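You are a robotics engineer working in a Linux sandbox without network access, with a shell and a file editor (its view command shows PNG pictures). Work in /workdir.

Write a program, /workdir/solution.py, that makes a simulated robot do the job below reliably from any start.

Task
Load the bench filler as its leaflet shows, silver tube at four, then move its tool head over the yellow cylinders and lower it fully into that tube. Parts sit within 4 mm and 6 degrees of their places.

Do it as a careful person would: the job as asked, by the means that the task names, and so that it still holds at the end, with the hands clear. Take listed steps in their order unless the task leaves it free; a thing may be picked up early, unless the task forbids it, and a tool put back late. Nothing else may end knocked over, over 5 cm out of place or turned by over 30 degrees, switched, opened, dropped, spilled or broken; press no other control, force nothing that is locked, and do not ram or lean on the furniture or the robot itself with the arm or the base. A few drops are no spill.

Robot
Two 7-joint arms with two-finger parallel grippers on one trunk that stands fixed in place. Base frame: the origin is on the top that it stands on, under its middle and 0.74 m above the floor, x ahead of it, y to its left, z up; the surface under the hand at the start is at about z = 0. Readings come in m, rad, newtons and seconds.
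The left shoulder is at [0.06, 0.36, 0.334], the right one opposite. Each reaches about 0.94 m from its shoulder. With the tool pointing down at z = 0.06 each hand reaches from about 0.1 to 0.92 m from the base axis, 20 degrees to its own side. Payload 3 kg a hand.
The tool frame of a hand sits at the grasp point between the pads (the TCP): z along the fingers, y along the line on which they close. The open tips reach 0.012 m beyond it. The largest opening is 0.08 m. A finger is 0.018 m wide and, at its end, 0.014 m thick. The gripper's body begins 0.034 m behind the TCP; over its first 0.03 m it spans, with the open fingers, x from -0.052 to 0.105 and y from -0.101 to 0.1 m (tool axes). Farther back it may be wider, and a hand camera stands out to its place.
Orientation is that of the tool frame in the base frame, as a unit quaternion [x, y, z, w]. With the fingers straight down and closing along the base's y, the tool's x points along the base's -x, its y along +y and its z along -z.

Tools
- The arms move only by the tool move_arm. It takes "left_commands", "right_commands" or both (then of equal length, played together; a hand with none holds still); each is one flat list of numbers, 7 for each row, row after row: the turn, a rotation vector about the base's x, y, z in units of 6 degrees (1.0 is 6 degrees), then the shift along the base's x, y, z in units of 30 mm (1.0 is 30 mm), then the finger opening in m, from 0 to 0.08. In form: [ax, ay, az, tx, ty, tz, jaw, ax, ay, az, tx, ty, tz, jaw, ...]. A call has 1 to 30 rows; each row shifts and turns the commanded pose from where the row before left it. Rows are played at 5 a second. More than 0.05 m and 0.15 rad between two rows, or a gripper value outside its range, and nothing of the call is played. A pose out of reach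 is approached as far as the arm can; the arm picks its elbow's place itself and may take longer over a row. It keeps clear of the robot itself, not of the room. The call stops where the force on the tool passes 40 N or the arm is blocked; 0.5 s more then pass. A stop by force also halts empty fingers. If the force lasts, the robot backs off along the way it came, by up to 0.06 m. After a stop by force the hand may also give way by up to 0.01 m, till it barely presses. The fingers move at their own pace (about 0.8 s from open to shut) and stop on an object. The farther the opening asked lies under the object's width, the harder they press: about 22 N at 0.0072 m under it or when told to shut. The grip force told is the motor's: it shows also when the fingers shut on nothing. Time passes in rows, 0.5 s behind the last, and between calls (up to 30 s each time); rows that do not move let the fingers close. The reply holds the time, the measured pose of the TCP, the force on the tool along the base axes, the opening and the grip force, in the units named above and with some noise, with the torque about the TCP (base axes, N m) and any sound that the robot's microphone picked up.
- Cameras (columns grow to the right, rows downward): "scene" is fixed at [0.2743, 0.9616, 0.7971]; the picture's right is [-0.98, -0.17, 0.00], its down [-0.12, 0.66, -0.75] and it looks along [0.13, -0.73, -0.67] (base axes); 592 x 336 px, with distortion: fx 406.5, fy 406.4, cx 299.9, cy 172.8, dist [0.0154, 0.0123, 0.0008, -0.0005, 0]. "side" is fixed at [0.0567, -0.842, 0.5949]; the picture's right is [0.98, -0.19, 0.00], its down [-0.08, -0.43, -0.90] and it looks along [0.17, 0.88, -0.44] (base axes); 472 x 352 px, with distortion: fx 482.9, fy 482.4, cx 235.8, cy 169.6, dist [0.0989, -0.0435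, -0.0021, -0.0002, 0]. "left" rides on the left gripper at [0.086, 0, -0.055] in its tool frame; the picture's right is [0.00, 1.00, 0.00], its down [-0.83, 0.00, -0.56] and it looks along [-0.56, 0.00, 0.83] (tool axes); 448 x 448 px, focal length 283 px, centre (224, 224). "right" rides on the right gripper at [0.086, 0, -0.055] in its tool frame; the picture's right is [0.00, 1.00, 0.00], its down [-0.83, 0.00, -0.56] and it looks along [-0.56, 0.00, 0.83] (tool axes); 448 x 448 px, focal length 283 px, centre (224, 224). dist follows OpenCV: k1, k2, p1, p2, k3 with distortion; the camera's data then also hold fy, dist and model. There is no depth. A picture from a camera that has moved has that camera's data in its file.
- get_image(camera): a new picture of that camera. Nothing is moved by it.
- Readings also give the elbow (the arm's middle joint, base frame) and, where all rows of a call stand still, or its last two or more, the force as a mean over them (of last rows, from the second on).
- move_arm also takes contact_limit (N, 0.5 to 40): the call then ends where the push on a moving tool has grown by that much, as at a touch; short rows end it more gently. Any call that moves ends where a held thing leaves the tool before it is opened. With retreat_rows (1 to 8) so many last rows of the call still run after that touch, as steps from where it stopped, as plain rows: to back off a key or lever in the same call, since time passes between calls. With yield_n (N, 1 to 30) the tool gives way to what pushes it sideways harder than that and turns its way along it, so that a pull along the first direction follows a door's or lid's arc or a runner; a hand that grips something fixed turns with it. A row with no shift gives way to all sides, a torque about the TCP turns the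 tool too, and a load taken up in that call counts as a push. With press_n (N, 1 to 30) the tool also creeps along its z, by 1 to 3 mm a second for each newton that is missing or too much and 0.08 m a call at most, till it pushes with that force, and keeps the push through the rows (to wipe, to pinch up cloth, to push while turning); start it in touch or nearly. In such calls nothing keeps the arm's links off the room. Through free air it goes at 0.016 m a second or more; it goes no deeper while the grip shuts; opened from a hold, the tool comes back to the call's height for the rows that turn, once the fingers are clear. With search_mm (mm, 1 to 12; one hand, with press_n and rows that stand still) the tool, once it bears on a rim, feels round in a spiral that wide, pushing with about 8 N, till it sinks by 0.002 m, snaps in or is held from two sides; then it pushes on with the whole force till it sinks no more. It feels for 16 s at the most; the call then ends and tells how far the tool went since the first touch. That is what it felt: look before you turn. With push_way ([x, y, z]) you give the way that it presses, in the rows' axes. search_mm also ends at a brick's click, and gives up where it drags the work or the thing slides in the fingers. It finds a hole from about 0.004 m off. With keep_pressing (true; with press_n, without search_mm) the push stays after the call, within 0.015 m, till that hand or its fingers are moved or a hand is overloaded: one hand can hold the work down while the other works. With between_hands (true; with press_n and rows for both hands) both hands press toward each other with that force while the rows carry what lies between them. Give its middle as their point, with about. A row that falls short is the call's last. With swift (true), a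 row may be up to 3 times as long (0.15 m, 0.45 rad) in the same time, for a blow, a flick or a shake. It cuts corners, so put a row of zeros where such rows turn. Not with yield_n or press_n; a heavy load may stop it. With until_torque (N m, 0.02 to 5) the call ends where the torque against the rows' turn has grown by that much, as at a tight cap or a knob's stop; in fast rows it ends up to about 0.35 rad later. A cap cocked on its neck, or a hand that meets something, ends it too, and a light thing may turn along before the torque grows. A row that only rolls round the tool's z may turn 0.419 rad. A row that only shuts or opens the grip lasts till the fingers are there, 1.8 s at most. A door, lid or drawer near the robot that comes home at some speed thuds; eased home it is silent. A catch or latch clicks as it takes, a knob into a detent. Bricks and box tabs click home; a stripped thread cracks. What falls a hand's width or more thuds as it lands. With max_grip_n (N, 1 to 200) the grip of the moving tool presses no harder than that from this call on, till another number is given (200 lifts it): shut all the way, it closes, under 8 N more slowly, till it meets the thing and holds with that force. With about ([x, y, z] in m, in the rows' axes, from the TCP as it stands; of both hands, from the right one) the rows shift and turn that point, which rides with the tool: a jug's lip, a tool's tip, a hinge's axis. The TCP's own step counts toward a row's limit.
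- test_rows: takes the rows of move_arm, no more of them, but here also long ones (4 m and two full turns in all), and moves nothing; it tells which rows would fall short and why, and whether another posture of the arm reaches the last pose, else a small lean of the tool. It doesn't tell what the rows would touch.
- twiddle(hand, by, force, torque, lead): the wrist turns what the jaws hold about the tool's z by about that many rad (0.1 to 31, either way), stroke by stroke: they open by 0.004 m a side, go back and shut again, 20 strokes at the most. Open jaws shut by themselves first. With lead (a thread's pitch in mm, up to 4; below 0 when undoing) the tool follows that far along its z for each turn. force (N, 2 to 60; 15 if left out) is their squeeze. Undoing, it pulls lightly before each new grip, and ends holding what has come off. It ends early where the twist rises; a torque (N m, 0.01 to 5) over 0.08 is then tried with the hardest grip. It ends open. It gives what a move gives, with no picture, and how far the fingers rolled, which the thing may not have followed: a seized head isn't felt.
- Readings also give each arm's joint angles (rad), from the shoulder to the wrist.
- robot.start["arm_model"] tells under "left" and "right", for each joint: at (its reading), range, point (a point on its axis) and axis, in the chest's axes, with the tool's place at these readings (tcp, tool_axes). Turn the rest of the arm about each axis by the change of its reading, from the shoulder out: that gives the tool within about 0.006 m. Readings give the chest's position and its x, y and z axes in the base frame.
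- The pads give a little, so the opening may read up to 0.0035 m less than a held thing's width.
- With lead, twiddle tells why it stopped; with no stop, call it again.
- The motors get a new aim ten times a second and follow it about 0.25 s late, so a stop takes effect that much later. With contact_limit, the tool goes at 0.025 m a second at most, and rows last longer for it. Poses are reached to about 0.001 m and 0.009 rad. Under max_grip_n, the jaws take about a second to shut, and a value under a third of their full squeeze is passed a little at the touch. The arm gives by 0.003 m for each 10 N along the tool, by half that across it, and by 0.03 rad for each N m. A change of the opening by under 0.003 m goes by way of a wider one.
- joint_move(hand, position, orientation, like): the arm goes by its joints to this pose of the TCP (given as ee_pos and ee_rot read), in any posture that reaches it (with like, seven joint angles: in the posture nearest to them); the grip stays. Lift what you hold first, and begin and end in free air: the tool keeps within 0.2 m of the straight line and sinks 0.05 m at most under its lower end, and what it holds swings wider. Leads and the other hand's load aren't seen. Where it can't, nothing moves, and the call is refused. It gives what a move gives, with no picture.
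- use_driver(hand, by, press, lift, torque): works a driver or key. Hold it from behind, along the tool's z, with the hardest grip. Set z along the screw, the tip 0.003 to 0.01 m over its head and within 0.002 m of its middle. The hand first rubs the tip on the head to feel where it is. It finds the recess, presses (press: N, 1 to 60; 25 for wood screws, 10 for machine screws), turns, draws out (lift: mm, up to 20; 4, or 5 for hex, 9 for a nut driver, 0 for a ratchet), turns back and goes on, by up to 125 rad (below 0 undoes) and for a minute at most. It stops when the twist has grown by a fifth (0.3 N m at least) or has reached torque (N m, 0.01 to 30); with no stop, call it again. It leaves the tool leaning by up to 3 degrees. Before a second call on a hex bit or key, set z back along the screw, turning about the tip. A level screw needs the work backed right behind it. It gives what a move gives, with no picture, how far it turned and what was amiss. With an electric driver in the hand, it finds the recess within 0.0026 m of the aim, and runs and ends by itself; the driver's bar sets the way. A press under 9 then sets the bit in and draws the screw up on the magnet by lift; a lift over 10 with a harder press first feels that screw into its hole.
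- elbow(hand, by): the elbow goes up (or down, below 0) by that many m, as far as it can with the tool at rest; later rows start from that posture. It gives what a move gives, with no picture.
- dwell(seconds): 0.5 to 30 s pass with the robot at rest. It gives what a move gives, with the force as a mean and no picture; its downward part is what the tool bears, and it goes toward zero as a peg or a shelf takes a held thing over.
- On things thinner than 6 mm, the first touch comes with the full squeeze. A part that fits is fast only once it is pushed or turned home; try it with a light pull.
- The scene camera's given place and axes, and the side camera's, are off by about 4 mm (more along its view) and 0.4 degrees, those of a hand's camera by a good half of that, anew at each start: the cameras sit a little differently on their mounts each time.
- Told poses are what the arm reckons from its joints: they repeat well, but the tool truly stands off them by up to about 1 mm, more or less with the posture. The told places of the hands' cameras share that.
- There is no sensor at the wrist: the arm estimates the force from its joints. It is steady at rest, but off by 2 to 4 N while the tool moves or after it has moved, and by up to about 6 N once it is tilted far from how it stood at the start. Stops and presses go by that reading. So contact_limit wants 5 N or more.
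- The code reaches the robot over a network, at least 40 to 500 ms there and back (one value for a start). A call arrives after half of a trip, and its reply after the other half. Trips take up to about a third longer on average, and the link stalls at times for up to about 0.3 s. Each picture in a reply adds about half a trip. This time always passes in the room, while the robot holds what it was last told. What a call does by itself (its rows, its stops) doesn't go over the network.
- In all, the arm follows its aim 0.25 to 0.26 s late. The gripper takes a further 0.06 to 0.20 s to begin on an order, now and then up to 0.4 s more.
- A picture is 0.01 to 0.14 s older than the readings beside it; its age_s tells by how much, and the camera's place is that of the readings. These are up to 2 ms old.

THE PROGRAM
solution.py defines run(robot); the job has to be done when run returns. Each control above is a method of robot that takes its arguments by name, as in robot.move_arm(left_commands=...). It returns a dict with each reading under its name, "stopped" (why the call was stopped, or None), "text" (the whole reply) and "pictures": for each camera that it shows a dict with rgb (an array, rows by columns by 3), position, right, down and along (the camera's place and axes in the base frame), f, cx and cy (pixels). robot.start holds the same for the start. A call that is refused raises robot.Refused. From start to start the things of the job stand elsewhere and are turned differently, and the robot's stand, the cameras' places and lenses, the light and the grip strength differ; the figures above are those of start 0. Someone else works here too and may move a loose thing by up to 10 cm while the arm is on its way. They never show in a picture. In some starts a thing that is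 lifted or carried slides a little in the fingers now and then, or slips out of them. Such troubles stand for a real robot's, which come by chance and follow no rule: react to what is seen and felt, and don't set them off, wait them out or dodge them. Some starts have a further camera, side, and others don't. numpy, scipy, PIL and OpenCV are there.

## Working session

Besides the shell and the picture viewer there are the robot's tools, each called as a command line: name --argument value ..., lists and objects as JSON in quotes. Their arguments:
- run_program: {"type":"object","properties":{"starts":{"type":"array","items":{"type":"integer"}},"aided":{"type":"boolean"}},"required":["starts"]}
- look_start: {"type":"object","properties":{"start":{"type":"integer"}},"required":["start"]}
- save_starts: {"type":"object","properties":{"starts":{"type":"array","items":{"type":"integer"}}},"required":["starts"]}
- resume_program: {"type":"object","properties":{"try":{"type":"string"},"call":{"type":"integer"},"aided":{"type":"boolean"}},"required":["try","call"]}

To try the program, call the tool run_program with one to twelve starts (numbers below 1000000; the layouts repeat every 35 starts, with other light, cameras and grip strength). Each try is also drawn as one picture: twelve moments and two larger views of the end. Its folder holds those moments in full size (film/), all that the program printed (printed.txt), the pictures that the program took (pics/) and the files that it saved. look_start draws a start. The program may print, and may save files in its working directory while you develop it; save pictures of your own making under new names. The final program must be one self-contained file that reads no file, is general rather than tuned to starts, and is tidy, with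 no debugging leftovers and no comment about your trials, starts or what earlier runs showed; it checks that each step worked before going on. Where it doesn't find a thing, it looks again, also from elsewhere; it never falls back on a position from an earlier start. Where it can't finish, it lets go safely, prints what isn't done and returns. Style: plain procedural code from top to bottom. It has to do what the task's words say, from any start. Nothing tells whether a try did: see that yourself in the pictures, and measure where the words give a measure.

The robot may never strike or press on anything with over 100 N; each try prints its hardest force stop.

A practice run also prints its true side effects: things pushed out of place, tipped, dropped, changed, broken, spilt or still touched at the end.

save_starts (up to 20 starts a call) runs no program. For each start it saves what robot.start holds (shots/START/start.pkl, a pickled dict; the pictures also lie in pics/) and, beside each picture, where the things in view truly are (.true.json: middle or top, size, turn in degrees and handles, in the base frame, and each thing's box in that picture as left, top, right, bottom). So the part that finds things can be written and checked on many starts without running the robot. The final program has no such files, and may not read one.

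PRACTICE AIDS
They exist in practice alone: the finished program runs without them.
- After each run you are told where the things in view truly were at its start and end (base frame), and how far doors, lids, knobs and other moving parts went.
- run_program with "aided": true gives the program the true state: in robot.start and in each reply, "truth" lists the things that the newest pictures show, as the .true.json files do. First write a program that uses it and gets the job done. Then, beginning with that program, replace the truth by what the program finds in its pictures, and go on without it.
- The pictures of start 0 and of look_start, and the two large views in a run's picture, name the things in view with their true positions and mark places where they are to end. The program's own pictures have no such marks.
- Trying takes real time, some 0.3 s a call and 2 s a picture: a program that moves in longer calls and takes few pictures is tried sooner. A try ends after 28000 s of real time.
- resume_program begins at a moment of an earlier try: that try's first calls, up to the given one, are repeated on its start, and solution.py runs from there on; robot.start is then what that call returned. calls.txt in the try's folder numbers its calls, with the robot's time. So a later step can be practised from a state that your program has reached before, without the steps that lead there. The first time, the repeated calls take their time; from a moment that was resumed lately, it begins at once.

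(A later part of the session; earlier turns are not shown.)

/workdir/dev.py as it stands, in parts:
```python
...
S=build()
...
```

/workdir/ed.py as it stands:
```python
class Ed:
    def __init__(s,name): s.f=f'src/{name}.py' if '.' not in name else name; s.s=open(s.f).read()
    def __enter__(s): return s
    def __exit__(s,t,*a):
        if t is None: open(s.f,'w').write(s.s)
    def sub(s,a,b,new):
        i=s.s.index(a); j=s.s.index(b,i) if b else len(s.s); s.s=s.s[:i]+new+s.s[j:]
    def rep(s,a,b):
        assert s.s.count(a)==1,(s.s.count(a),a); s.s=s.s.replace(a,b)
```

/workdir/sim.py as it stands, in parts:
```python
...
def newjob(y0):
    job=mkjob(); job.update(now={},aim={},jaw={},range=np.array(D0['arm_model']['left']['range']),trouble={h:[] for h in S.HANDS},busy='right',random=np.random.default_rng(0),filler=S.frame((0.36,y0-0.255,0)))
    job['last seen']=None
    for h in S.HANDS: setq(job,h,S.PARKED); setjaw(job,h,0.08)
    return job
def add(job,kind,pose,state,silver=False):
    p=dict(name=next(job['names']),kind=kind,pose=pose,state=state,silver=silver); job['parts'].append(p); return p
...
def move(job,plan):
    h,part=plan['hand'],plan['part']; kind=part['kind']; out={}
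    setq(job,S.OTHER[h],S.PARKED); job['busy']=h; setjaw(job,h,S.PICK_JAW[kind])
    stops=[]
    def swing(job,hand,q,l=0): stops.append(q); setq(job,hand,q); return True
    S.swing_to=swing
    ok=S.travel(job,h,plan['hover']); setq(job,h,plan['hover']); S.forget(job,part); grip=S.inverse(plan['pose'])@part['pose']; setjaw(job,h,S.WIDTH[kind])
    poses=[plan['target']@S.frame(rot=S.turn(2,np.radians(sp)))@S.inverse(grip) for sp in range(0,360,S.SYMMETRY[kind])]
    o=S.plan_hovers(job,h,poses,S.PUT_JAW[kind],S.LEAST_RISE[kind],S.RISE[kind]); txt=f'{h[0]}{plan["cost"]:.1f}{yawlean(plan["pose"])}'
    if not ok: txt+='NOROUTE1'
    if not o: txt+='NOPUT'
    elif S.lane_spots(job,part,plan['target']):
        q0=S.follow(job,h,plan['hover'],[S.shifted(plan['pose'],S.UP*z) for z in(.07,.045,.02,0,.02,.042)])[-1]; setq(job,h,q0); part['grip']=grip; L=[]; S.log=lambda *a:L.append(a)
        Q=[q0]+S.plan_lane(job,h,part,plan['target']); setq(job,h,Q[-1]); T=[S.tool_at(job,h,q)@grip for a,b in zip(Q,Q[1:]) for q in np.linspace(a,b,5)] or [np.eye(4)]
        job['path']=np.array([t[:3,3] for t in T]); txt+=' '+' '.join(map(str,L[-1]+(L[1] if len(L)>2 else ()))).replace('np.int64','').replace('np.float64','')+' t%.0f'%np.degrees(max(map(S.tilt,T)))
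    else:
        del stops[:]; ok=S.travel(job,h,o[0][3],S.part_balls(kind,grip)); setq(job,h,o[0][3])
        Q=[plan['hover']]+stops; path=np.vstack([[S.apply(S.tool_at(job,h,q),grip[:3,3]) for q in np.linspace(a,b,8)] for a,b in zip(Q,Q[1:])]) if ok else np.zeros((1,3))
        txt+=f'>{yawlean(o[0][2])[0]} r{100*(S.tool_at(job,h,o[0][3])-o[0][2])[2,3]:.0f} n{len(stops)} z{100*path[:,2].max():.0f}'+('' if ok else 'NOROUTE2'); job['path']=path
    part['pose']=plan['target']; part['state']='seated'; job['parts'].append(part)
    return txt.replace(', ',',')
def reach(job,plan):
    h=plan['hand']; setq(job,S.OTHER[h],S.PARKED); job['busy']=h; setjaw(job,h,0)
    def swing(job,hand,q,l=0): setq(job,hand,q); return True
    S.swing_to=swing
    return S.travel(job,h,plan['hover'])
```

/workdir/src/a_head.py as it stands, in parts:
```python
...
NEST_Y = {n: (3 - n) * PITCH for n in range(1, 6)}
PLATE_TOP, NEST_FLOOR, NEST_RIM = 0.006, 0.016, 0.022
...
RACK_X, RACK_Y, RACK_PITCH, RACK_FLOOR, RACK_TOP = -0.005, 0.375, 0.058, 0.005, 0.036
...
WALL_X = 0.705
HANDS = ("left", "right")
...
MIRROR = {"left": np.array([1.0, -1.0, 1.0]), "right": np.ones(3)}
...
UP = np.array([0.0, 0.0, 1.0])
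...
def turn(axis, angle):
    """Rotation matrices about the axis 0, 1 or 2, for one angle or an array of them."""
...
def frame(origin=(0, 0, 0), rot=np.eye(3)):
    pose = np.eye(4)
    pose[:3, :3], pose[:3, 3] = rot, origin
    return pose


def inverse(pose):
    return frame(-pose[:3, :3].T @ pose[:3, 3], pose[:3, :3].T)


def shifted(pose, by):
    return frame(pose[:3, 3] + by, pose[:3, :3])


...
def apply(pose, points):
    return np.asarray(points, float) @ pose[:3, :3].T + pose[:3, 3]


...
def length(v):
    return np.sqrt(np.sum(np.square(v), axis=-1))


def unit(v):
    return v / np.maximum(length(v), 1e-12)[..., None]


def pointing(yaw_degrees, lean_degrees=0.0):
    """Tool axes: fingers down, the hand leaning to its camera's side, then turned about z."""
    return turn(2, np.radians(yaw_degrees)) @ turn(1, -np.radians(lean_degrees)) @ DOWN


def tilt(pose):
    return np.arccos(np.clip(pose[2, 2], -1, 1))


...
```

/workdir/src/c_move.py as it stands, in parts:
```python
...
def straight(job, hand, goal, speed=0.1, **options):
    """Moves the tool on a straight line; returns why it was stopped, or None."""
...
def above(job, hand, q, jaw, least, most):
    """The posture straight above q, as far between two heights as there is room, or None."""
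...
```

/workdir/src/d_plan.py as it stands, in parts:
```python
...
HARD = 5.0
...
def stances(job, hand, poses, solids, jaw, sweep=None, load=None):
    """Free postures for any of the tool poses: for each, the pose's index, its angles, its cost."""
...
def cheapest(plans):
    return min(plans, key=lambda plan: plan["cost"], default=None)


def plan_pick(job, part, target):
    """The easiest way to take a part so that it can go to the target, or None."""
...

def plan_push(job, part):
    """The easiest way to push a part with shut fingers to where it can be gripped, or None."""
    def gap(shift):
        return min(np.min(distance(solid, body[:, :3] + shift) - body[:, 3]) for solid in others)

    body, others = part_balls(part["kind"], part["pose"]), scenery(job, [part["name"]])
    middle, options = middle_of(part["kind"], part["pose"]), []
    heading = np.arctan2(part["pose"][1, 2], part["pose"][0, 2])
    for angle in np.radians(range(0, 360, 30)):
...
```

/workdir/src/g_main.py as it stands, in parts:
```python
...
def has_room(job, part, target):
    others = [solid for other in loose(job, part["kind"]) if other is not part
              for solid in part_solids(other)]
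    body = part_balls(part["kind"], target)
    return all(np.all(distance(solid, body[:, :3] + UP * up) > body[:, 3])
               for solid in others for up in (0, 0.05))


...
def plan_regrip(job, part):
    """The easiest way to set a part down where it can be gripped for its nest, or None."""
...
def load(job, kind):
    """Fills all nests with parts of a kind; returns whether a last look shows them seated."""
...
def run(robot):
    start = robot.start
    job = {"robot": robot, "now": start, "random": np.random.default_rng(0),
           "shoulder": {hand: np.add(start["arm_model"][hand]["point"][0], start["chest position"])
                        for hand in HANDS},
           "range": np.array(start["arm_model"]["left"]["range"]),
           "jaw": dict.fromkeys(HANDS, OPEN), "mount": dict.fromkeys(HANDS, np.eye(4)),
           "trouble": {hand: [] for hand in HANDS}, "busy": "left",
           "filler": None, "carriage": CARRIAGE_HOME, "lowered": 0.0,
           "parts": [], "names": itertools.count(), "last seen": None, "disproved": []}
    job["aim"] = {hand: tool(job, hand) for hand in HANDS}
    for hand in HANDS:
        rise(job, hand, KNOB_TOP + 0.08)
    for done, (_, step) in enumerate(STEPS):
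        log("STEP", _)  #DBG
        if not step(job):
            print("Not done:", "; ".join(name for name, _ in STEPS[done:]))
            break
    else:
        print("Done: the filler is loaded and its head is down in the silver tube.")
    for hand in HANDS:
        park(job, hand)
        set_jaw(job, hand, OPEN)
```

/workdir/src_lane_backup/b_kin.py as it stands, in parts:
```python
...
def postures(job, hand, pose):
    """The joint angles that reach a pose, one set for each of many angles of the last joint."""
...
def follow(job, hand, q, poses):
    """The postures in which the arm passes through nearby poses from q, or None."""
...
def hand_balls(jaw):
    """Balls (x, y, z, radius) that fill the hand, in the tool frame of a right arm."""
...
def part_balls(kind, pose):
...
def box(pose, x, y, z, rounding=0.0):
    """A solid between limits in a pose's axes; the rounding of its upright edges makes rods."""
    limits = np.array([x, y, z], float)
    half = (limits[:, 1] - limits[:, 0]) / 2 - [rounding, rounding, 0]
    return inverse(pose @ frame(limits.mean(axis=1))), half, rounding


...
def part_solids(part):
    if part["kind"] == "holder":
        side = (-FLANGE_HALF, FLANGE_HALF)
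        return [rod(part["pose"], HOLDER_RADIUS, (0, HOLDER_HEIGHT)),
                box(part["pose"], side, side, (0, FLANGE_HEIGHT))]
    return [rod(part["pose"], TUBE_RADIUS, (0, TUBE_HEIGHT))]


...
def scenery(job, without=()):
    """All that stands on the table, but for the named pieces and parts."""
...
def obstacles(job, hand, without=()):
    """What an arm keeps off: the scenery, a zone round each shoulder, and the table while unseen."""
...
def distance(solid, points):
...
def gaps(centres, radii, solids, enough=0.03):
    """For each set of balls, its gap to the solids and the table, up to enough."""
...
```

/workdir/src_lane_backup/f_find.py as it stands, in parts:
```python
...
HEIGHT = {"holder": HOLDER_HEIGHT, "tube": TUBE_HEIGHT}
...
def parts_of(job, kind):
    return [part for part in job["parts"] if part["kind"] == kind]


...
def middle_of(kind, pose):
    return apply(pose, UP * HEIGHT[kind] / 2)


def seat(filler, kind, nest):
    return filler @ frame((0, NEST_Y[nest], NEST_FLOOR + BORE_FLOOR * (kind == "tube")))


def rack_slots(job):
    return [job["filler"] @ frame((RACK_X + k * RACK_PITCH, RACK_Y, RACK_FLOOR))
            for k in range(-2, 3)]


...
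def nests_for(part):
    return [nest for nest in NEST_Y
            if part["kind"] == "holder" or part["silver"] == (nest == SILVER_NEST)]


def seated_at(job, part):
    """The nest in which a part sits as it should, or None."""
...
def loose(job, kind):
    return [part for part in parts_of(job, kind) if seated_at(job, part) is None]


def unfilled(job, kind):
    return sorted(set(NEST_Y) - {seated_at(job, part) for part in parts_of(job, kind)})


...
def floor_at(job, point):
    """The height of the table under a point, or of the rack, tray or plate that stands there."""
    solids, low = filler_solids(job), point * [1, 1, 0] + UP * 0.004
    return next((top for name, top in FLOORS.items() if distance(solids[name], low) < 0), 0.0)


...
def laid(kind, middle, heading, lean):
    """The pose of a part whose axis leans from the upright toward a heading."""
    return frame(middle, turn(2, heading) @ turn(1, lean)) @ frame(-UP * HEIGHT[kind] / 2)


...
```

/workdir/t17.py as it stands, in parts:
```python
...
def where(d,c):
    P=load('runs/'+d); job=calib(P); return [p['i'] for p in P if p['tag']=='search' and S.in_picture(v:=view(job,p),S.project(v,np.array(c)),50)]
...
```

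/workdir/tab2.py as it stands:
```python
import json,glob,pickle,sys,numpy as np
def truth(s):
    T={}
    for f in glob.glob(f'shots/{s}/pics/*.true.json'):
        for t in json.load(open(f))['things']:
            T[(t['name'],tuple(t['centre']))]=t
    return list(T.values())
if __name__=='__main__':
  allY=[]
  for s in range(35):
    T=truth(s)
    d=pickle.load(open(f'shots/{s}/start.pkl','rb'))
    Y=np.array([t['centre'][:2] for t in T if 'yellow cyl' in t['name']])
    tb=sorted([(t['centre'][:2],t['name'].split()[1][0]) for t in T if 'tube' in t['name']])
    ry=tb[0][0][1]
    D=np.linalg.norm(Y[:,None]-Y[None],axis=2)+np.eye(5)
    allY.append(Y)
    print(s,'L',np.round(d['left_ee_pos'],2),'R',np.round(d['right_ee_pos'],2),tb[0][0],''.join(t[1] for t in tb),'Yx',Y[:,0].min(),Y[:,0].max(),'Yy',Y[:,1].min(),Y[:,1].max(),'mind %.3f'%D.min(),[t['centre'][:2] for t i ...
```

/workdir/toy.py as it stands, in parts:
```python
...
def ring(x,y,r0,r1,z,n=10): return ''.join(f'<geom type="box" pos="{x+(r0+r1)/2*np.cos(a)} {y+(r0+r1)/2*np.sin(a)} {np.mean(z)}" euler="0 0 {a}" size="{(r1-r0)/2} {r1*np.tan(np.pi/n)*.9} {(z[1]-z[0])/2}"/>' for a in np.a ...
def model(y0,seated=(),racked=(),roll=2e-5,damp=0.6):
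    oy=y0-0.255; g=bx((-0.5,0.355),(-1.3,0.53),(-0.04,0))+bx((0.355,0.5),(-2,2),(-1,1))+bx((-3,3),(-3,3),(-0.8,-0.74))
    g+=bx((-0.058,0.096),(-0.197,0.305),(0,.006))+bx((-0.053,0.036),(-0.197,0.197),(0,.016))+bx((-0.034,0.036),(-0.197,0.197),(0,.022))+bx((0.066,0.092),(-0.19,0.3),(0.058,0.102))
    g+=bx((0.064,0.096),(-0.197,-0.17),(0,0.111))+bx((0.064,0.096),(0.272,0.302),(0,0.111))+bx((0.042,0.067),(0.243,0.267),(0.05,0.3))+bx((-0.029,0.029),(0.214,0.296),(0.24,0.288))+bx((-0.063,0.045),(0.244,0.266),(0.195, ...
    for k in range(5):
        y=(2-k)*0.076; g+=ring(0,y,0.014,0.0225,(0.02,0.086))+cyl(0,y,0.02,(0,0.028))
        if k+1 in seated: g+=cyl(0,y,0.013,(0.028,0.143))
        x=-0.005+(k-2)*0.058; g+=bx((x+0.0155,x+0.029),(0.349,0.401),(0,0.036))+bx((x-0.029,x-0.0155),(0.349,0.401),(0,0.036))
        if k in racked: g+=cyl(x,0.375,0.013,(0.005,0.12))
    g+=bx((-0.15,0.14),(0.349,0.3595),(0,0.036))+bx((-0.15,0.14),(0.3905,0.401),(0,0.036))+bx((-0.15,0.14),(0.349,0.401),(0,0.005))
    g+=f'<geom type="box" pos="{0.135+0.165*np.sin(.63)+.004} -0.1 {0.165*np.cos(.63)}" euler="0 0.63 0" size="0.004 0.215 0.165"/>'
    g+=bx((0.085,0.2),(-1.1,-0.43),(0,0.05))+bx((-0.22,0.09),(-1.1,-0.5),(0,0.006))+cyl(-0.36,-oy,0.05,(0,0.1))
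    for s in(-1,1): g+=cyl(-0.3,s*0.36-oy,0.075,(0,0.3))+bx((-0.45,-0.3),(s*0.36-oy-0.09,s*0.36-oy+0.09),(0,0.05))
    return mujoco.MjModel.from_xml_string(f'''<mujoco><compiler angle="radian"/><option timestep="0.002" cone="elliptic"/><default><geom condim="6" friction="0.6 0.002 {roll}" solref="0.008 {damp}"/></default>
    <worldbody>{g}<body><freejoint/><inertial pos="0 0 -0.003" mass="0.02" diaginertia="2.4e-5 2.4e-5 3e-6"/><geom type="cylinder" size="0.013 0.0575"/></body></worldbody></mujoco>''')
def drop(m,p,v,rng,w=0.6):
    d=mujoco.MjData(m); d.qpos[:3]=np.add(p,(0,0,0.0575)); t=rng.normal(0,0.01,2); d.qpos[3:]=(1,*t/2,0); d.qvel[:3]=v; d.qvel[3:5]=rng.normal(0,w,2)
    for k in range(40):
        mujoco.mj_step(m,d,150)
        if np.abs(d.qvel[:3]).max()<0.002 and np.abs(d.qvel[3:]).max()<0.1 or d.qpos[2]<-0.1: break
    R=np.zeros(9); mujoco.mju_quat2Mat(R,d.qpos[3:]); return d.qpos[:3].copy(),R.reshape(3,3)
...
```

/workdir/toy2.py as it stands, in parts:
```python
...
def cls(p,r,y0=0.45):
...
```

```bash
cd /workdir; python - <<'E'
from ed import Ed
with Ed('b_kin') as e:
    e.rep('''    gap = np.minimum(enough, (centres[..., 2] - radii).min(axis=1) + 0.008)
''','''    height = (centres[..., 2] - radii).min(axis=1)
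    gap = np.minimum(enough, np.minimum(height + 0.008, 9 * height))
''')
    e.rep('''"""For each set of balls, its gap to the solids and the table, up to enough."""''','''"""For each set of balls, its gap to the solids and, more leniently, the table, up to enough."""''')
    e.rep('''def clearance(''','''def hand_gaps(hand, poses, solids, jaw):
    """The gap of the hand alone in each of the tool poses."""
    body, poses = hand_balls(jaw), np.reshape(poses, (-1, 4, 4))
    centres = (body[:, :3] * MIRROR[hand]) @ poses[:, :3, :3].transpose(0, 2, 1) + poses[:, None, :3, 3]
    return gaps(centres, body[:, 3], solids)


def clearance(''')
    e.rep('''        "tray": box(base, (-0.053, 0.036), (-0.197, 0.197), (0, NEST_RIM)),
''','''        "strip": box(base, (-0.053, -0.035), (-0.197, 0.197), (0, NEST_FLOOR)),
        "tray": box(base, (-0.035, 0.036), (-0.197, 0.197), (0, NEST_RIM)),
''')
with Ed('d_plan') as e:
    e.rep("PUSH = 0.07\n","")
    e.rep('''SYMMETRY = {"holder": 90, "tube": 15}
''','''SYMMETRY = {"holder": 90, "tube": 15}
STROKES = np.arange(0, 0.125, 0.01)
GRID = 0.005
''')
    e.rep("def stances(job, hand, poses, solids, jaw, sweep=None, load=None):","def stances(job, hand, poses, solids, jaw, sweep=None):")
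    e.rep('''    for k, pose in enumerate(poses):
        if abs(pose[2, 1]) > 0.2:
            continue
        q = postures(job, hand, pose)
''','''    for k in np.flatnonzero(hand_gaps(hand, poses, solids, jaw) > 0.002):
        q = postures(job, hand, poses[k])
''')
    e.rep("gap = clearance(job, hand, q, solids, jaw, load, sweep)","gap = clearance(job, hand, q, solids, jaw, sweep=sweep)")
    e.sub("def plan_push",None,'''def way_to_open(job, part, points):
    """For each of the points, how far the part would have to be pushed from there to open table."""
    def room(*heights):
        taken = [distance(solid, cells + UP * z) < 0
                 for solid in scenery(job, [part["name"]]) for z in heights]
        return GRID * ndimage.distance_transform_edt(~np.any(taken, axis=0))

    cells = np.moveaxis(np.mgrid[-0.15:WALL_X + 0.02:GRID, -0.7:1.1:GRID, 0:1][..., 0], 0, -1)
    along = apply(inverse(job["filler"]), cells)[..., 1]
    body = part_balls(part["kind"], part["pose"])
    is_open = ((room(0.06, 0.21) > 0.12) & (room(0.003) > 0.06) & (cells[..., 0] > 0.15)
               & (along < RACK_Y))
    for shoulder in job["shoulder"].values():
        is_open &= length((cells - shoulder)[..., :2]) > 0.27
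    toll = np.where(room(max(np.min(body[:, 2] - body[:, 3]), 0) + 0.004) > GRID, GRID, 20 * GRID)
    far = np.where(is_open, 0.0, 2.0)
    for _ in range(200):
        far = np.minimum(far, cv2.erode(far, cv2.getStructuringElement(cv2.MORPH_CROSS, (3, 3))) + toll)
    return sample(far, (points - cells[0, 0])[..., 1::-1] / GRID)


def push_lines(job, part):
    """(direction, free strokes) for pushes along and across a part; an edge may guide it straight."""
    middle, lines = middle_of(part["kind"], part["pose"]), []
    axis = (inverse(job["filler"]) @ part["pose"])[:3, 2]
    heading = np.arctan2(axis[1], axis[0]) if tilt(part["pose"]) > 0.3 else np.pi / 4
    askew = (heading + np.pi / 4) % (np.pi / 2) - np.pi / 4
    for swing in [0] + [-askew] * bool(0.03 < abs(askew) < 0.45 or tilt(part["pose"]) < 0.3):
        body = part_balls(part["kind"], frame(middle, turn(2, swing)) @ frame(-middle) @ part["pose"])
        for quarter in range(4):
            way = job["filler"][:3, :3] @ turn(2, heading + swing + quarter * np.pi / 2)[:, 0]
            gap = gaps(body[:, :3] + UP * 0.002 + STROKES[:, None, None] * way, body[:, 3],
                       scenery(job, [part["name"]]))
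            lines.append((way, np.cumprod(gap > min(gap[0], 0) - 0.002).sum()))
    return lines


def push_stances(job, hand, part, way, count):
    """(cost, tool pose, hover, free strokes) for ways to push a part with the shut fingers."""
    middle, solids = middle_of(part["kind"], part["pose"]), obstacles(job, hand, [part["name"]])
    line = middle - way * np.arange(0, 0.1, 0.001)[:, None]
    edge = line[np.argmax(np.min([distance(s, line) for s in part_solids(part)], axis=0) > 0)]
    poses = np.array([frame(edge + UP * up, pointing(np.degrees(np.arctan2(way[1], way[0])) + yaw, lean)
                            @ turn(0, roll)) @ frame(-UP * 0.005)
                      for up in (0.001, 0.008, 0.014) for yaw in range(0, 360, 30)
                      for lean, roll in ((-40, 0), (-20, 0), (0, 0), (0, -0.35), (0, 0.35), (20, 0),
                                         (40, 0), (55, 0), (65, 0))])
    for _ in range(12):
        poses[hand_gaps(hand, poses, part_solids(part), 0) < 0.003, :3, 3] -= 0.003 * way
    free = np.cumprod([hand_gaps(hand, frame(way * stroke) @ poses, solids, 0) > 0.002
                       for stroke in STROKES[:count]], axis=0).sum(axis=0)
    poses, free, options = poses[free > 2], free[free > 2], []
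    index, q, cost = stances(job, hand, poses, solids, 0, UP * 0.06)
    cost += 2 * np.abs(poses[index, :3, 0] @ way * (poses[index, :3, 1] @ way)) + 40 * poses[index, 2, 3]
    for k in np.argsort(cost - 0.5 * free[index])[:12]:
        pose, track = poses[index[k]], [q[k]]
        for stroke in STROKES[1:free[index[k]]]:
            step = follow(job, hand, track[-1], [shifted(pose, way * stroke)])
            if step is None or clearance(job, hand, step, solids, 0)[0] < 0.002:
                break
            track.append(step[0])
        hover = above(job, hand, q[k], 0, 0.06, 0.06)
        if hover is not None and len(track) > 2:
            options.append((cost[k], pose, hover, len(track)))
            if len(track) == free[index[k]]:
                break
    return options


def plan_push(job, part, least_gain):
    """The push that takes a part farthest toward open table, where it can be gripped, or None."""
    lines, plans = push_lines(job, part), []
    far = way_to_open(job, part, middle_of(part["kind"], part["pose"])
                      + np.array([STROKES[:, None] * way for way, _ in lines]))
    gains = [(row[0] - row)[:count] for row, (_, count) in zip(far, lines)]
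    for gain, (way, _) in sorted(zip(gains, lines), key=lambda pair: -pair[0].max()):
        if len(gain) < 4 or gain[3:].max() < least_gain or plans and cheapest(plans)["gain"] > gain.max():
            continue
        for hand in HANDS:
            wanted = 4 + np.argmax((gain - 0.2 * STROKES[:len(gain)])[3:])
            plans += [{"part": part, "way": way * STROKES[count - 1], "hand": hand, "pose": pose,
                       "hover": hover, "gain": gain[count - 1], "cost": cost - 50 * gain[count - 1]}
                      for cost, pose, hover, count in push_stances(job, hand, part, way, wanted)
                      if gain[count - 1] >= least_gain]
    return cheapest(plans)


''')
with Ed('g_main') as e:
    e.sub("def next_move","def load(",'''def plan_seating(job, parts):
    """The easiest way to take one of the parts to a nest, the farthest free one if it can be."""
    kind, plans = parts[0]["kind"], []
    for nest, part in itertools.product(unfilled(job, kind)[::1 if kind == "holder" else -1], parts):
        target = seat(job["filler"], kind, nest)
        if nest in nests_for(part) and has_room(job, part, target):
            plans += filter(None, [plan_pick(job, part, target)])
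        if plans and cheapest(plans)["cost"] < 2 + len(plans):
            break
    return cheapest(plans)


def moves(job, kind):
    """Plans in the order of their urgency: first for parts astray or in the way on the filler."""
    def urgency(part):
        return part["state"] == "seated", -floor_at(job, middle_of(kind, part["pose"]))

    parts = sorted(loose(job, kind), key=lambda part: (
        urgency(part), length(middle_of(kind, part["pose"]) - job["filler"][:3, 3])))
    for _, group in itertools.groupby(parts, urgency):
        group = list(group)
        yield plan_seating(job, group)
        for part in group:
            yield plan_regrip(job, part)
            yield plan_push(job, part, 0.015)


def next_move(job, kind):
    """The first easy plan; else the least hard one; else any push that may bring a change."""
    hard = []
    for plan in filter(None, moves(job, kind)):
        if plan["cost"] < HARD:
            return plan
        hard.append(plan)
    return cheapest(hard or filter(None, [plan_push(job, part, -1) for part in loose(job, kind)]))


''')
with Ed('f_find') as e:
    e.rep('"tray": NEST_RIM, "plate"','"tray": NEST_RIM, "strip": NEST_FLOOR, "plate"')
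E
grep -n '"tray"' src/*.py | grep -v exp; cat > t_rec.py <<'E'
# closed-loop recovery test: toy physics for drops and pushes, the real planner
from sim import *
import toy,mujoco,os
from toy2 import cls
from multiprocessing import Pool
def sample(i):
    rng=np.random.default_rng(i); y0=rng.choice([.45,.55,.4,.5,.35],p=np.array([20,7,3,3,2])/35); k=rng.integers(5); nest=5-k
    order=[2,1,3,4,0]; seated=tuple(range(nest+1,6)); racked=order[k+1:]; x=-0.005+(order[k]-2)*0.058; yn=S.NEST_Y[nest]
    side=0.14 if x>0 or rng.random()<0.5 else -0.1
    W=np.array([(x,.375,.08),(side,.34,.13),(side,.2,.13),(0,yn,.11)]); L=np.cumsum([0,*S.length(np.diff(W,axis=0))]); m=toy.model(y0,seated,racked,1e-4,1)
    while True:
        s=rng.uniform(0,L[-1]); j=np.searchsorted(L,s)-1; u=S.unit(W[j+1]-W[j]); p,r=toy.drop(m,W[j]+u*(s-L[j]),u*rng.uniform(0.03,0.2),rng)
        if p[2]>0 and abs(r[2,2])<0.95: return y0,seated,racked,p,r
def sim_push(y0,seated,racked,F,part,plan):
    m=toy.model(y0,seated,racked,1e-4,1,finger=True); d=mujoco.MjData(m); G=S.inverse(F); T=G@part['pose']@S.frame((0,0,.0575))
    wx=lambda R_:np.roll(Rotation.from_matrix(R_).as_quat(),1)
    d.qpos[:3]=T[:3,3]; d.qpos[3:7]=wx(T[:3,:3]); P=G@plan['pose']; d.mocap_quat[0]=d.qpos[10:14]=wx(P[:3,:3]); d.qpos[7:10]=P[:3,3]; n=int(S.length(plan['way'])/0.02/0.01)
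    for k in range(n+150):
        d.mocap_pos[0]=P[:3,3]+plan['way']*min(k/n,1); mujoco.mj_step(m,d,5)
    R_=np.zeros(9); mujoco.mju_quat2Mat(R_,d.qpos[3:7]); return d.qpos[:3].copy(),R_.reshape(3,3)
def pose_of(F,p,r):
    a=r[:,2]; return F@S.laid('tube',p,np.arctan2(a[1],a[0]),np.arccos(a[2]))
def desc(p,r): return f'({100*p[0]:.0f},{100*p[1]:.0f},{100*p[2]:.0f} h{np.degrees(np.arctan2(r[1,2],r[0,2])):.0f}'+(f' t{np.degrees(np.arccos(r[2,2])):.0f})' if abs(r[2,2])>.1 else ')')
def setup(i):
    y0,seated,racked,p,r=sample(i); job=newjob(y0); F=job['filler']; job['busy']='left'
    for n in range(5): add(job,'holder',S.seat(F,'holder',n+1),'seated')
    for n in seated: add(job,'tube',S.seat(F,'tube',n),'seated',n==4)
    nest=5-len(seated)
    for j,k in enumerate(racked): add(job,'tube',S.rack_slots(job)[k],'seated',nest==5 and j==0)['slot']=k
    return job,add(job,'tube',pose_of(F,p,r),'lying',nest==4),y0,p,r
def one(i):
    t=time.time(); job,part,y0,p,r=setup(i); F=job['filler']; out=[f'{i} {cls(p,r,y0)} y{100*y0:.0f} '+desc(p,r)]; ok=False
    for it in range(16):
        plan=S.next_move(job,'tube')
        if not plan: break
        h=plan['hand']; job['busy']=h
        if plan['part'] is not part: plan['part']['pose']=plan.get('target',plan['part']['pose']); out.append('.' if 'target' in plan else 'PUSHOTHER'); continue
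        if os.environ.get('ROUTE') and not reach(job,plan): out.append('NOROUTE'); continue
        if 'way' in plan:
            tubes=[q for q in S.parts_of(job,'tube') if q is not part]
            p,r=sim_push(y0,[S.seated_at(job,q) for q in tubes],[q['slot'] for q in tubes if not S.seated_at(job,q)],F,part,plan); part['pose']=pose_of(F,p,r)
            out.append(f"P{h[0]}[{100*plan['way'][0]:.0f},{100*plan['way'][1]:.0f}]"+desc(p,r))
            if p[2]<0: break
        else:
            part['pose']=plan['target']; ok=bool(S.seated_at(job,part)); out.append(f"{'N' if ok else 'L' if S.tilt(plan['target'])>1 else 'S'}{h[0]}{plan['cost']:.0f}")
            if ok: break
    if not ok and len(out)>7: out=out[:5]+['...']+out[-2:]
    return ok,('ok ' if ok else 'XX ')+' '.join(out)+f' {time.time()-t:.0f}s'
if __name__=='__main__':
    a=sys.argv[1]; ids=range(*map(int,a.split(':'))) if ':' in a else map(int,a.split(','))
    R_=[]
    with Pool(2) as P:
        for r in P.imap(one,list(ids)): R_.append(r[0]); print(r[1],flush=True)
    print(sum(R_),len(R_))
E
python - <<'E'
from ed import Ed
with Ed('toy.py') as e:
    e.rep("roll=2e-5,damp=0.6):","roll=1e-4,damp=1,finger=False):\n    fg='<body name=\"m\" mocap=\"true\"/><body name=\"f\" gravcomp=\"1\"><freejoint/><geom type=\"box\" mass=\"1\" pos=\"0 0 -0.01\" size=\"0.009 0.014 0.022\"/></body>'*finger; eq='<equality><weld body1=\"m\" body2=\"f\"/></equality>'*finger")
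    e.rep("</body></worldbody></mujoco>","</body>{fg}</worldbody>{eq}</mujoco>")
with Ed('sim.py') as e:
    e.sub("    elif S.lane_spots","    else:\n        del stops","")
E
export OMP_NUM_THREADS=1; timeout 560 python t_rec.py 0:40
```

```text
src/b_kin.py:177:        "tray": box(base, (-0.035, 0.036), (-0.197, 0.197), (0, NEST_RIM)),
src/e_see.py:111:    "tray": {"light": LABEL_PIECES + DIVIDER_PIECES},
src/f_find.py:8:FLOORS = {"rack": RACK_TOP, "tray": NEST_RIM, "strip": NEST_FLOOR, "plate": PLATE_TOP}
src/g_main.py:10:                              + scenery({**job, "parts": []}, ["tray"])).mean() for pose in poses])
src/g_main.py:152:    shape, pose, without = "tray", job["filler"], ["tray"]
XX 0 T y55 (0,36,5 h-175) Pl[0,-3](1,34,1 h-180) . . 8s
XX 1 W y45 (32,19,1 h-107) . 4s
XX 2 ok y45 (-10,33,1 h175) Pl[2,-0](-8,33,1 h174) Pl[3,-0](-5,33,1 h175) . . ... . Pl[6,-0](1,33,1 h176) 18s
ok 3 B y45 (-17,16,1 h-161) Ll3 Nl2 4s
ok 4 B y35 (-19,22,1 h-66) Nl5 1s
XX 5 B y40 (-15,21,1 h-132) . . . . Pl[-1,-1](-16,20,1 h-133) Pl[-2,-2](-18,18,1 h-133) 13s
XX 6 W y45 (33,29,1 h77) . . 7s
ok 7 ok y55 (-17,32,1 h15) Ll5 Nl3 7s
ok 8 E y45 (-1,4,3 h-178) Nr3 1s
ok 9 B y50 (-13,18,1 h160) Pl[-0,-5](-15,12,1 h160) Pl[-0,-3](-16,9,1 h160) Pr[0,2](-14,15,1 h160) Pl[-0,-4](-15,10,1 h160) Pr[0,2](-13,16,1 h160) Pl[-0,-4](-15,11,1 h160) Pl[0,2](-14,13,1 h160) Pl[-0,-4](-16,8,1 h161) Ll5 Nr5 23s
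XX 10 T y35 (5,-11,6 h-52 t139) . . . 5s
XX 11 W y45 (33,21,1 h79) . 4s
XX 12 H y45 (5,33,1 h-2) Pl[-2,0](3,33,1 h-2) 5s
XX 13 H y50 (-2,33,1 h1) Pl[4,0](1,33,1 h1) 3s
ok 14 T y40 (-0,14,10 h-174) Nr3 1s
ok 15 T y55 (10,32,4 h118 t66) Nl2 0s
ok 16 ok y45 (21,33,1 h-44) Sl2 Nl2 2s
ok 17 B y40 (-23,10,1 h-77) Nr2 0s
ok 18 ok y45 (16,34,1 h10) Nl3 0s
ok 19 T y45 (4,-3,8 h15 t28) Nl3 1s
ok 20 ok y45 (30,28,1 h-32) Ll4 Nl4 2s
ok 21 E y40 (-9,23,1 h-108) Pl[-1,-3](-9,21,1 h-108) Pl[-1,-4](-10,17,1 h-107) Pl[0,-3](-10,15,1 h-109) Nl4 6s
ok 22 ok y45 (26,28,1 h-88) Pl[-4,0](23,28,1 h-88) Sl1 Nl1 3s
ok 23 ok y55 (28,39,1 h-47) Ll4 Nl3 5s
XX 24 R y45 (11,10,1 h-86) . Pl[0,-2](11,8,1 h-86) Pl[0,-2](11,7,1 h-87) 9s
ok 25 T y45 (7,32,9 h-90 t19) Sl1 Nl2 3s
XX 26 C y45 (3,30,2 h-135) . . 5s
XX 27 R y55 (11,5,2 h104) . . . 7s
ok 28 ok y40 (-14,-2,1 h160) Nr3 0s
XX 29 W y45 (33,21,1 h76) . . 7s
XX 30 W y45 (33,25,1 h-97) . 4s
ok 31 R y50 (15,24,1 h22) Nl3 0s
ok 32 ok y45 (16,32,1 h-20) Sl2 Nl2 2s
ok 33 B y45 (-13,19,1 h-101) Pl[0,-7](-14,13,1 h-101) Pl[0,-7](-14,8,1 h-112) Nl4 3s
ok 34 ok y45 (-7,-31,1 h54) Nl2 0s
ok 35 B y45 (-12,17,1 h174) Pl[-0,-3](-13,14,1 h175) Pl[-0,-12](-14,1,1 h175) Sl2 Nr2 6s
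XX 36 R y45 (11,9,1 h90) . . Pl[0,-3](11,7,1 h90) 7s
ok 37 ok y55 (15,27,1 h-75) Pl[5,1](20,29,1 h-74) Sl1 Nl1 4s
ok 38 ok y45 (-34,-13,1 h-39) Pl[6,-5](-28,-18,1 h-42) Nl2 1s
ok 39 ok y45 (28,31,1 h-66) Pl[-5,-2](21,28,1 h-66) Nl3 1s
25 40
```

```bash
cd /workdir; python - <<'E'
from ed import Ed
with Ed('d_plan') as e:
    e.rep('''    far = np.where(is_open, 0.0, 2.0)
''','''    for place in job["dead ends"]:
        toll += 4 * GRID * (length((cells - place)[..., :2]) < 0.025)
    far = np.where(is_open, 0.0, 2.0)
''')
    e.sub("def push_lines",None,'''def push_lines(job, part):
    """(way of the part, way of the fingers, free strokes) for pushes along and across a part.

    An edge beside the part may guide it straight, and a slanted push at its end swings it out.
    """
    middle, lines, standing = middle_of(part["kind"], part["pose"]), [], tilt(part["pose"]) < 0.3
    axis = (inverse(job["filler"]) @ part["pose"])[:3, 2]
    heading = np.pi / 4 if standing else np.arctan2(axis[1], axis[0])
    askew = (heading + np.pi / 4) % (np.pi / 2) - np.pi / 4
    for swing, quarter in itertools.product([0] + [-askew] * bool(standing or 0.03 < abs(askew) < 0.45),
                                            range(4)):
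        body = part_balls(part["kind"], frame(middle, turn(2, swing)) @ frame(-middle) @ part["pose"])
        way = job["filler"][:3, :3] @ turn(2, heading + swing + quarter * np.pi / 2)[:, 0]
        gap = gaps(body[:, :3] + UP * 0.002 + STROKES[:, None, None] * way, body[:, 3],
                   scenery(job, [part["name"]]))
        count = np.cumprod(gap > min(gap[0], 0) - 0.003).sum()
        lines += [(way, turn(2, np.radians(slant)) @ way, count if slant == 0 else min(count, 8))
                  for slant in ([0] if standing or quarter % 2 else [0, -30, 30]) if count > 3]
    return lines


def push_poses(hand, part, way, stroke, solids):
    """Tool poses just behind a part, and for each how much of the stroke has room for the hand."""
    across, span = np.cross(UP, way), abs(np.cross(UP, way) @ part["pose"][:3, 2]) * HEIGHT[part["kind"]]
    rots = [pointing(np.degrees(np.arctan2(way[1], way[0])) + yaw, lean) @ turn(0, roll)
            for yaw in range(0, 360, 30) for lean in range(-50, 70, 10)
            for roll in ([0, -0.35, 0.35] if lean % 30 == 0 else [0])]
    starts = []
    for aside in np.array([0, -1, 1]) * max(0.005, 0.3 * span):
        line = middle_of(part["kind"], part["pose"]) + across * aside - way * np.mgrid[0:0.1:100j][:, None]
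        edge = line[np.argmax(np.min([distance(s, line) for s in part_solids(part)], axis=0) > 0)]
        starts += [edge - 0.011 * way + UP * up for up in (0.001, 0.008, 0.013)]
    poses = np.array([frame(start, rot) @ frame(-UP * 0.005) for start in starts for rot in rots])
    close = np.arange(len(poses))
    for _ in range(10):
        close = close[hand_gaps(hand, poses[close], part_solids(part), 0) < 0.003]
        poses[close, :3, 3] -= 0.003 * way
    free, going = np.zeros(len(poses), int), np.delete(np.arange(len(poses)), close)
    for shift in stroke:
        going = going[hand_gaps(hand, frame(shift) @ poses[going], solids, 0) > 0.002]
        free[going] += 1
    best = free.reshape(len(starts), -1).argmax(axis=0) * len(rots) + np.arange(len(rots))
    best = best[free[best] > 2]
    return poses[best], free[best]


def push_stances(job, hand, part, way, stroke):
    """(cost, tool pose, hover, share of the stroke) for ways to push a part with shut fingers."""
    solids, options = obstacles(job, hand, [part["name"]]), []
    poses, free = push_poses(hand, part, way, stroke, solids)
    index, q, cost = stances(job, hand, poses, solids, 0, UP * 0.06)
    cost += (2 * np.abs(poses[index, :3, 0] @ way * (poses[index, :3, 1] @ way))
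             + 40 * (poses[index, 2, 3] - middle_of(part["kind"], part["pose"])[2]))
    for k in np.argsort(cost - 0.5 * free[index])[:20]:
        pose, track = poses[index[k]], [q[k]]
        for shift in stroke[1:free[index[k]]]:
            step = follow(job, hand, track[-1], [shifted(pose, shift)])
            if step is None or clearance(job, hand, step, solids, 0)[0] < 0.002:
                break
            track.append(step[0])
        hover = above(job, hand, q[k], 0, 0.06, 0.06)
        if hover is not None and len(track) > 2:
            options.append((cost[k], pose, hover, len(track)))
            if len(track) == free[index[k]]:
                break
    return options


def plan_push(job, part):
    """The push that takes a part farthest toward open table, where it can be gripped, or None."""
    lines, plans = push_lines(job, part), []
    shifts = np.reshape([STROKES[:, None] * (way + slanted) / 2 for way, slanted, _ in lines],
                        (-1, len(STROKES), 3))
    far = way_to_open(job, part, middle_of(part["kind"], part["pose"]) + shifts)
    gains = [(row[0] - row - STROKES * (0.1 + length(way - slanted) / 4))[:count]
             for row, (way, slanted, count) in zip(far, lines)]
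    for gain, (way, slanted, _) in sorted(zip(gains, lines), key=lambda pair: -pair[0].max()):
        stroke = STROKES[:4 + np.argmax(gain[3:]), None] * slanted
        for hand in HANDS * bool(gain.max() > (cheapest(plans)["gain"] if plans else 0)):
            plans += [{"part": part, "way": stroke[count - 1], "hand": hand, "pose": pose,
                       "hover": hover, "gain": gain[count - 1], "cost": cost - 50 * gain[count - 1]}
                      for cost, pose, hover, count in push_stances(job, hand, part, way, stroke)
                      if gain[count - 1] > 0]
    return cheapest(plans)


''')
with Ed('g_main') as e:
    e.rep("plan_push(job, part, 0.015)","plan_push(job, part)")
    e.rep('''"""The first easy plan; else the least hard one; else any push that may bring a change."""''','''"""The first easy plan, else the least hard one, else None."""''')
    e.rep('''    return cheapest(hard or filter(None, [plan_push(job, part, -1) for part in loose(job, kind)]))
''','''    if not hard:
        job["dead ends"] += [middle_of(kind, part["pose"]) for part in loose(job, kind)]
    return cheapest(hard or filter(None, [plan_push(job, part) for part in loose(job, kind)]))
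''')
    e.rep('"last seen": None, "disproved": []}','"last seen": None, "disproved": [],\n           "dead ends": []}')
with Ed('sim.py') as e: e.rep("    job['last seen']=None\n","    job['last seen']=None; job['dead ends']=[]\n")
with Ed('t_rec.py') as e:
    e.rep("side=0.14 if x>0 or rng.random()<0.5 else -0.1","side=0.14 if x>0 or rng.random()<0.5 else -0.1\n    if i>=1000: side=-0.1")
E
export OMP_NUM_THREADS=1; timeout 570 python t_rec.py 0,1,2,5,6,9,10,11,12,13,24,26,27,29,30,36
```

```text
XX 0 T y55 (0,36,5 h-175) Pl[0,-5](1,34,1 h180) . . Pl[6,-0](6,34,1 h180) ... Pl[-6,-0](3,33,1 h-179) Pl[8,0](11,33,1 h-179) 53s
XX 1 W y45 (32,19,1 h-107) . 8s
XX 2 ok y45 (-10,33,1 h175) Pl[5,-0](-5,33,1 h175) Pl[4,-3](-2,32,1 h-179) . . ... Pl[6,-0](11,33,1 h175) Pl[2,-0](13,33,1 h176) 44s
ok 5 B y40 (-15,21,1 h-132) . . Pl[-0,-2](-16,19,1 h-134) Pl[-1,-3](-17,18,1 h-134) Pl[-2,-7](-19,14,1 h-144) Pr[-1,-3](-20,12,1 h-145) Pr[2,-3](-18,10,1 h-150) Pr[6,-10](-13,-0,1 h-150) Nr2 14s
XX 6 W y45 (33,29,1 h77) . . 11s
ok 9 B y50 (-13,18,1 h160) Pl[-0,-7](-15,10,1 h160) Pl[-1,-2](-16,7,1 h160) Pl[-0,-12](-20,-3,1 h160) Lr4 Nr4 14s
XX 10 T y35 (5,-11,6 h-52 t139) . . . 5s
XX 11 W y45 (33,21,1 h79) . 7s
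ok 12 H y45 (5,33,1 h-2) Pl[6,0](10,33,1 h0) Pl[-3,-2](8,33,1 h-3) Pl[3,0](11,33,1 h-1) Pl[-5,-3](6,32,1 h-8) Pl[6,-0](11,33,1 h-9) Pl[2,0](12,33,1 h-10) Sl2 Nl2 21s
ok 13 H y50 (-2,33,1 h1) Pl[10,0](6,33,1 h1) Pl[2,0](7,33,1 h1) Pl[2,-1](8,33,1 h2) Pl[4,0](12,34,1 h2) Pl[-3,-2](9,33,1 h-0) Pl[-3,-1](7,33,1 h-3) Pl[5,-0](12,33,1 h-1) Sl2 Nl2 19s
XX 24 R y45 (11,10,1 h-86) . 7s
XX 26 C y45 (3,30,2 h-135) . . 4s
XX 27 R y55 (11,5,2 h104) . . . 14s
XX 29 W y45 (33,21,1 h76) . . Pl[-2,-3](33,21,1 h76) Pl[-2,-3](33,21,1 h76) ... Pl[-2,-3](33,21,1 h77) Pl[-2,-3](33,21,1 h77) 42s
XX 30 W y45 (33,25,1 h-97) . 7s
XX 36 R y45 (11,9,1 h90) . . 7s
4 16
```

```bash
cd /workdir; cat > toy3.py <<'E'
from toy2 import *
LOSS=dict(F=1,R=.9,L=1,C=1,W=.5,H=.3,T=.3,B=.25,E=.15,b=.5,ok=.07)
def one(a):
    name,W=a; W=np.array(W); rng=np.random.default_rng(0); m=model(0.45); L=np.cumsum([0,*np.linalg.norm(np.diff(W,axis=0),axis=1)]); c=Counter(); seg=np.zeros(len(W)-1); N=400
    for s in (np.arange(N)+.5)/N*L[-1]:
        j=np.searchsorted(L,s)-1; u=(W[j+1]-W[j])/(L[j+1]-L[j]); k=cls(*drop(m,W[j]+u*(s-L[j]),u*rng.uniform(0.03,0.2),rng)); c[k]+=1; seg[j]+=LOSS[k]*L[-1]/N
    return f'{name} len {L[-1]:.2f} loss {seg.sum():.3f} {(seg/np.diff(L)).round(2)} '+' '.join(f'{k}{100*n//N}' for k,n in c.most_common(8))
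if __name__=='__main__':
    A=[]
    for x in(-0.06,0.05):
        for y in(-0.076,0.076):
            A+=[(f'{x},{y} front',[(x,.375,.075),(-.1,.34,.14),(-.1,.2,.14),(0,y,.11)]),(f'{x},{y} front-wide',[(x,.375,.075),(-.11,.34,.12),(-.13,y,.11),(0,y,.11)]),(f'{x},{y} back',[(x,.375,.075),(.14,.34,.12),(.14,.2,.125),(0,y,.11)]),
                (f'{x},{y} top',[(x,.375,.075),(x,.375,.31),(0,.2,.31),(0,y,.11)])]
    print('\n'.join(Pool(2).map(one,A)))
E
OMP_NUM_THREADS=1 python toy3.py
```

```text
-0.06,-0.076 front len 0.52 loss 0.123 [0.3  0.22 0.23] B34 ok31 E16 F6 H5 T5 C0 b0
-0.06,-0.076 front-wide len 0.62 loss 0.125 [0.35 0.17 0.2 ] ok42 B23 E19 F4 H4 T4 b2
-0.06,-0.076 back len 0.66 loss 0.265 [0.42 0.35 0.41] ok40 R19 T17 F7 W4 H2 E2 B2
-0.06,-0.076 top len 0.76 loss 0.271 [0.3  0.32 0.42] ok32 T20 B13 R10 F9 E6 H4 C3
-0.06,0.076 front len 0.39 loss 0.094 [0.29 0.22 0.24] B31 ok27 E19 T7 H7 F5 R1 C0
-0.06,0.076 front-wide len 0.47 loss 0.105 [0.34 0.2  0.2 ] ok33 B26 E21 T6 F6 H6 b1
-0.06,0.076 back len 0.54 loss 0.189 [0.39 0.4  0.28] ok48 R12 T12 F8 W7 B3 H2 E2
-0.06,0.076 top len 0.66 loss 0.213 [0.33 0.31 0.34] ok34 T18 B14 F9 H8 E5 R5 C2
0.05,-0.076 front len 0.60 loss 0.155 [0.36 0.22 0.22] B32 ok31 E14 F7 H7 T6 C1 R0
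0.05,-0.076 front-wide len 0.72 loss 0.157 [0.33 0.19 0.17] ok39 B22 E17 T6 F5 H5 b3 W0
0.05,-0.076 back len 0.56 loss 0.206 [0.32 0.38 0.38] ok45 R20 T15 W5 F3 E3 B3 L1
0.05,-0.076 top len 0.76 loss 0.279 [0.36 0.32 0.4 ] ok31 T21 R11 B10 F9 H8 E4 W2
0.05,0.076 front len 0.47 loss 0.138 [0.38 0.25 0.25] B30 ok24 E14 H9 F9 T7 C1 R1
0.05,0.076 front-wide len 0.56 loss 0.144 [0.33 0.24 0.19] ok31 B28 E17 F8 T7 H5 C1 b0
0.05,0.076 back len 0.43 loss 0.143 [0.32 0.38 0.29] ok55 R16 W9 T7 F3 B2 L2 E1
0.05,0.076 top len 0.65 loss 0.213 [0.37 0.28 0.32] ok35 T20 F10 H9 B9 E5 R4 W2
```

```bash
cd /workdir; export OMP_NUM_THREADS=1; timeout 500 python t_route.py 0 1 3 6 11 7 | cut -c1-330
```

```text
0 y0=0.4 | l1.9(-45,0)>-105 r10 n3 z24 | l2.4(45,-20)>15 r10 n4 z20 | l1.3(135,-30)>15 r10 n3 z23 | l1.0(90,-30)>0 r10 n3 z19 | l1.7(-150,20)>135 r10 n3 z17 10s
1 y0=0.45 | l2.3(-45,10)>-60 r10 n3 z24 | l1.2(60,-30)>15 r10 n3 z32 | l1.2(135,-30)>45 r10 n4 z29 | l0.7(75,-20)>30 r10 n3 z19 | l1.9(-135,20)>135 r10 n4 z33 11s
3 y0=0.55 | l2.5(135,-20)>45 r10 n3 z46 | l1.1(120,-20)>30 r10 n3 z16 | l1.1(60,-30)>15 r10 n5 z16 | l0.7(75,-20)>30 r10 n3 z19 | l2.1(75,-30)>-45 r10 n4 z18 10s
6 y0=0.35 | l2.0(45,-10)>-15 r10 n2 z20 | l1.2(60,-30)>15 r10 n3 z32 | l1.4(120,-30)>15 r10 n4 z14 | l0.7(45,-20)>15 r10 n3 z19 | l3.3(-135,30)>120 r10 n4 z23 10s
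11 y0=0.45 | l2.3(-45,10)>-60 r10 n3 z24 | l1.2(60,-30)>15 r10 n3 z32 | l1.2(135,-30)>45 r10 n4 z29 | l0.7(75,-20)>30 r10 n3 z19 | l1.9(-135,20)>135 r10 n4 z33 11s
7 y0=0.45 | l2.0(45,-20)>-30 r10 n3 z18 | l1.0(45,-30)>15 r10 n3 z20 | l1.2(60,-30)>45 r10 n3 z23 | l0.7(75,-20)>30 r10 n3 z19 | l1.9(-135,20)>135 r10 n4 z33 10s
```

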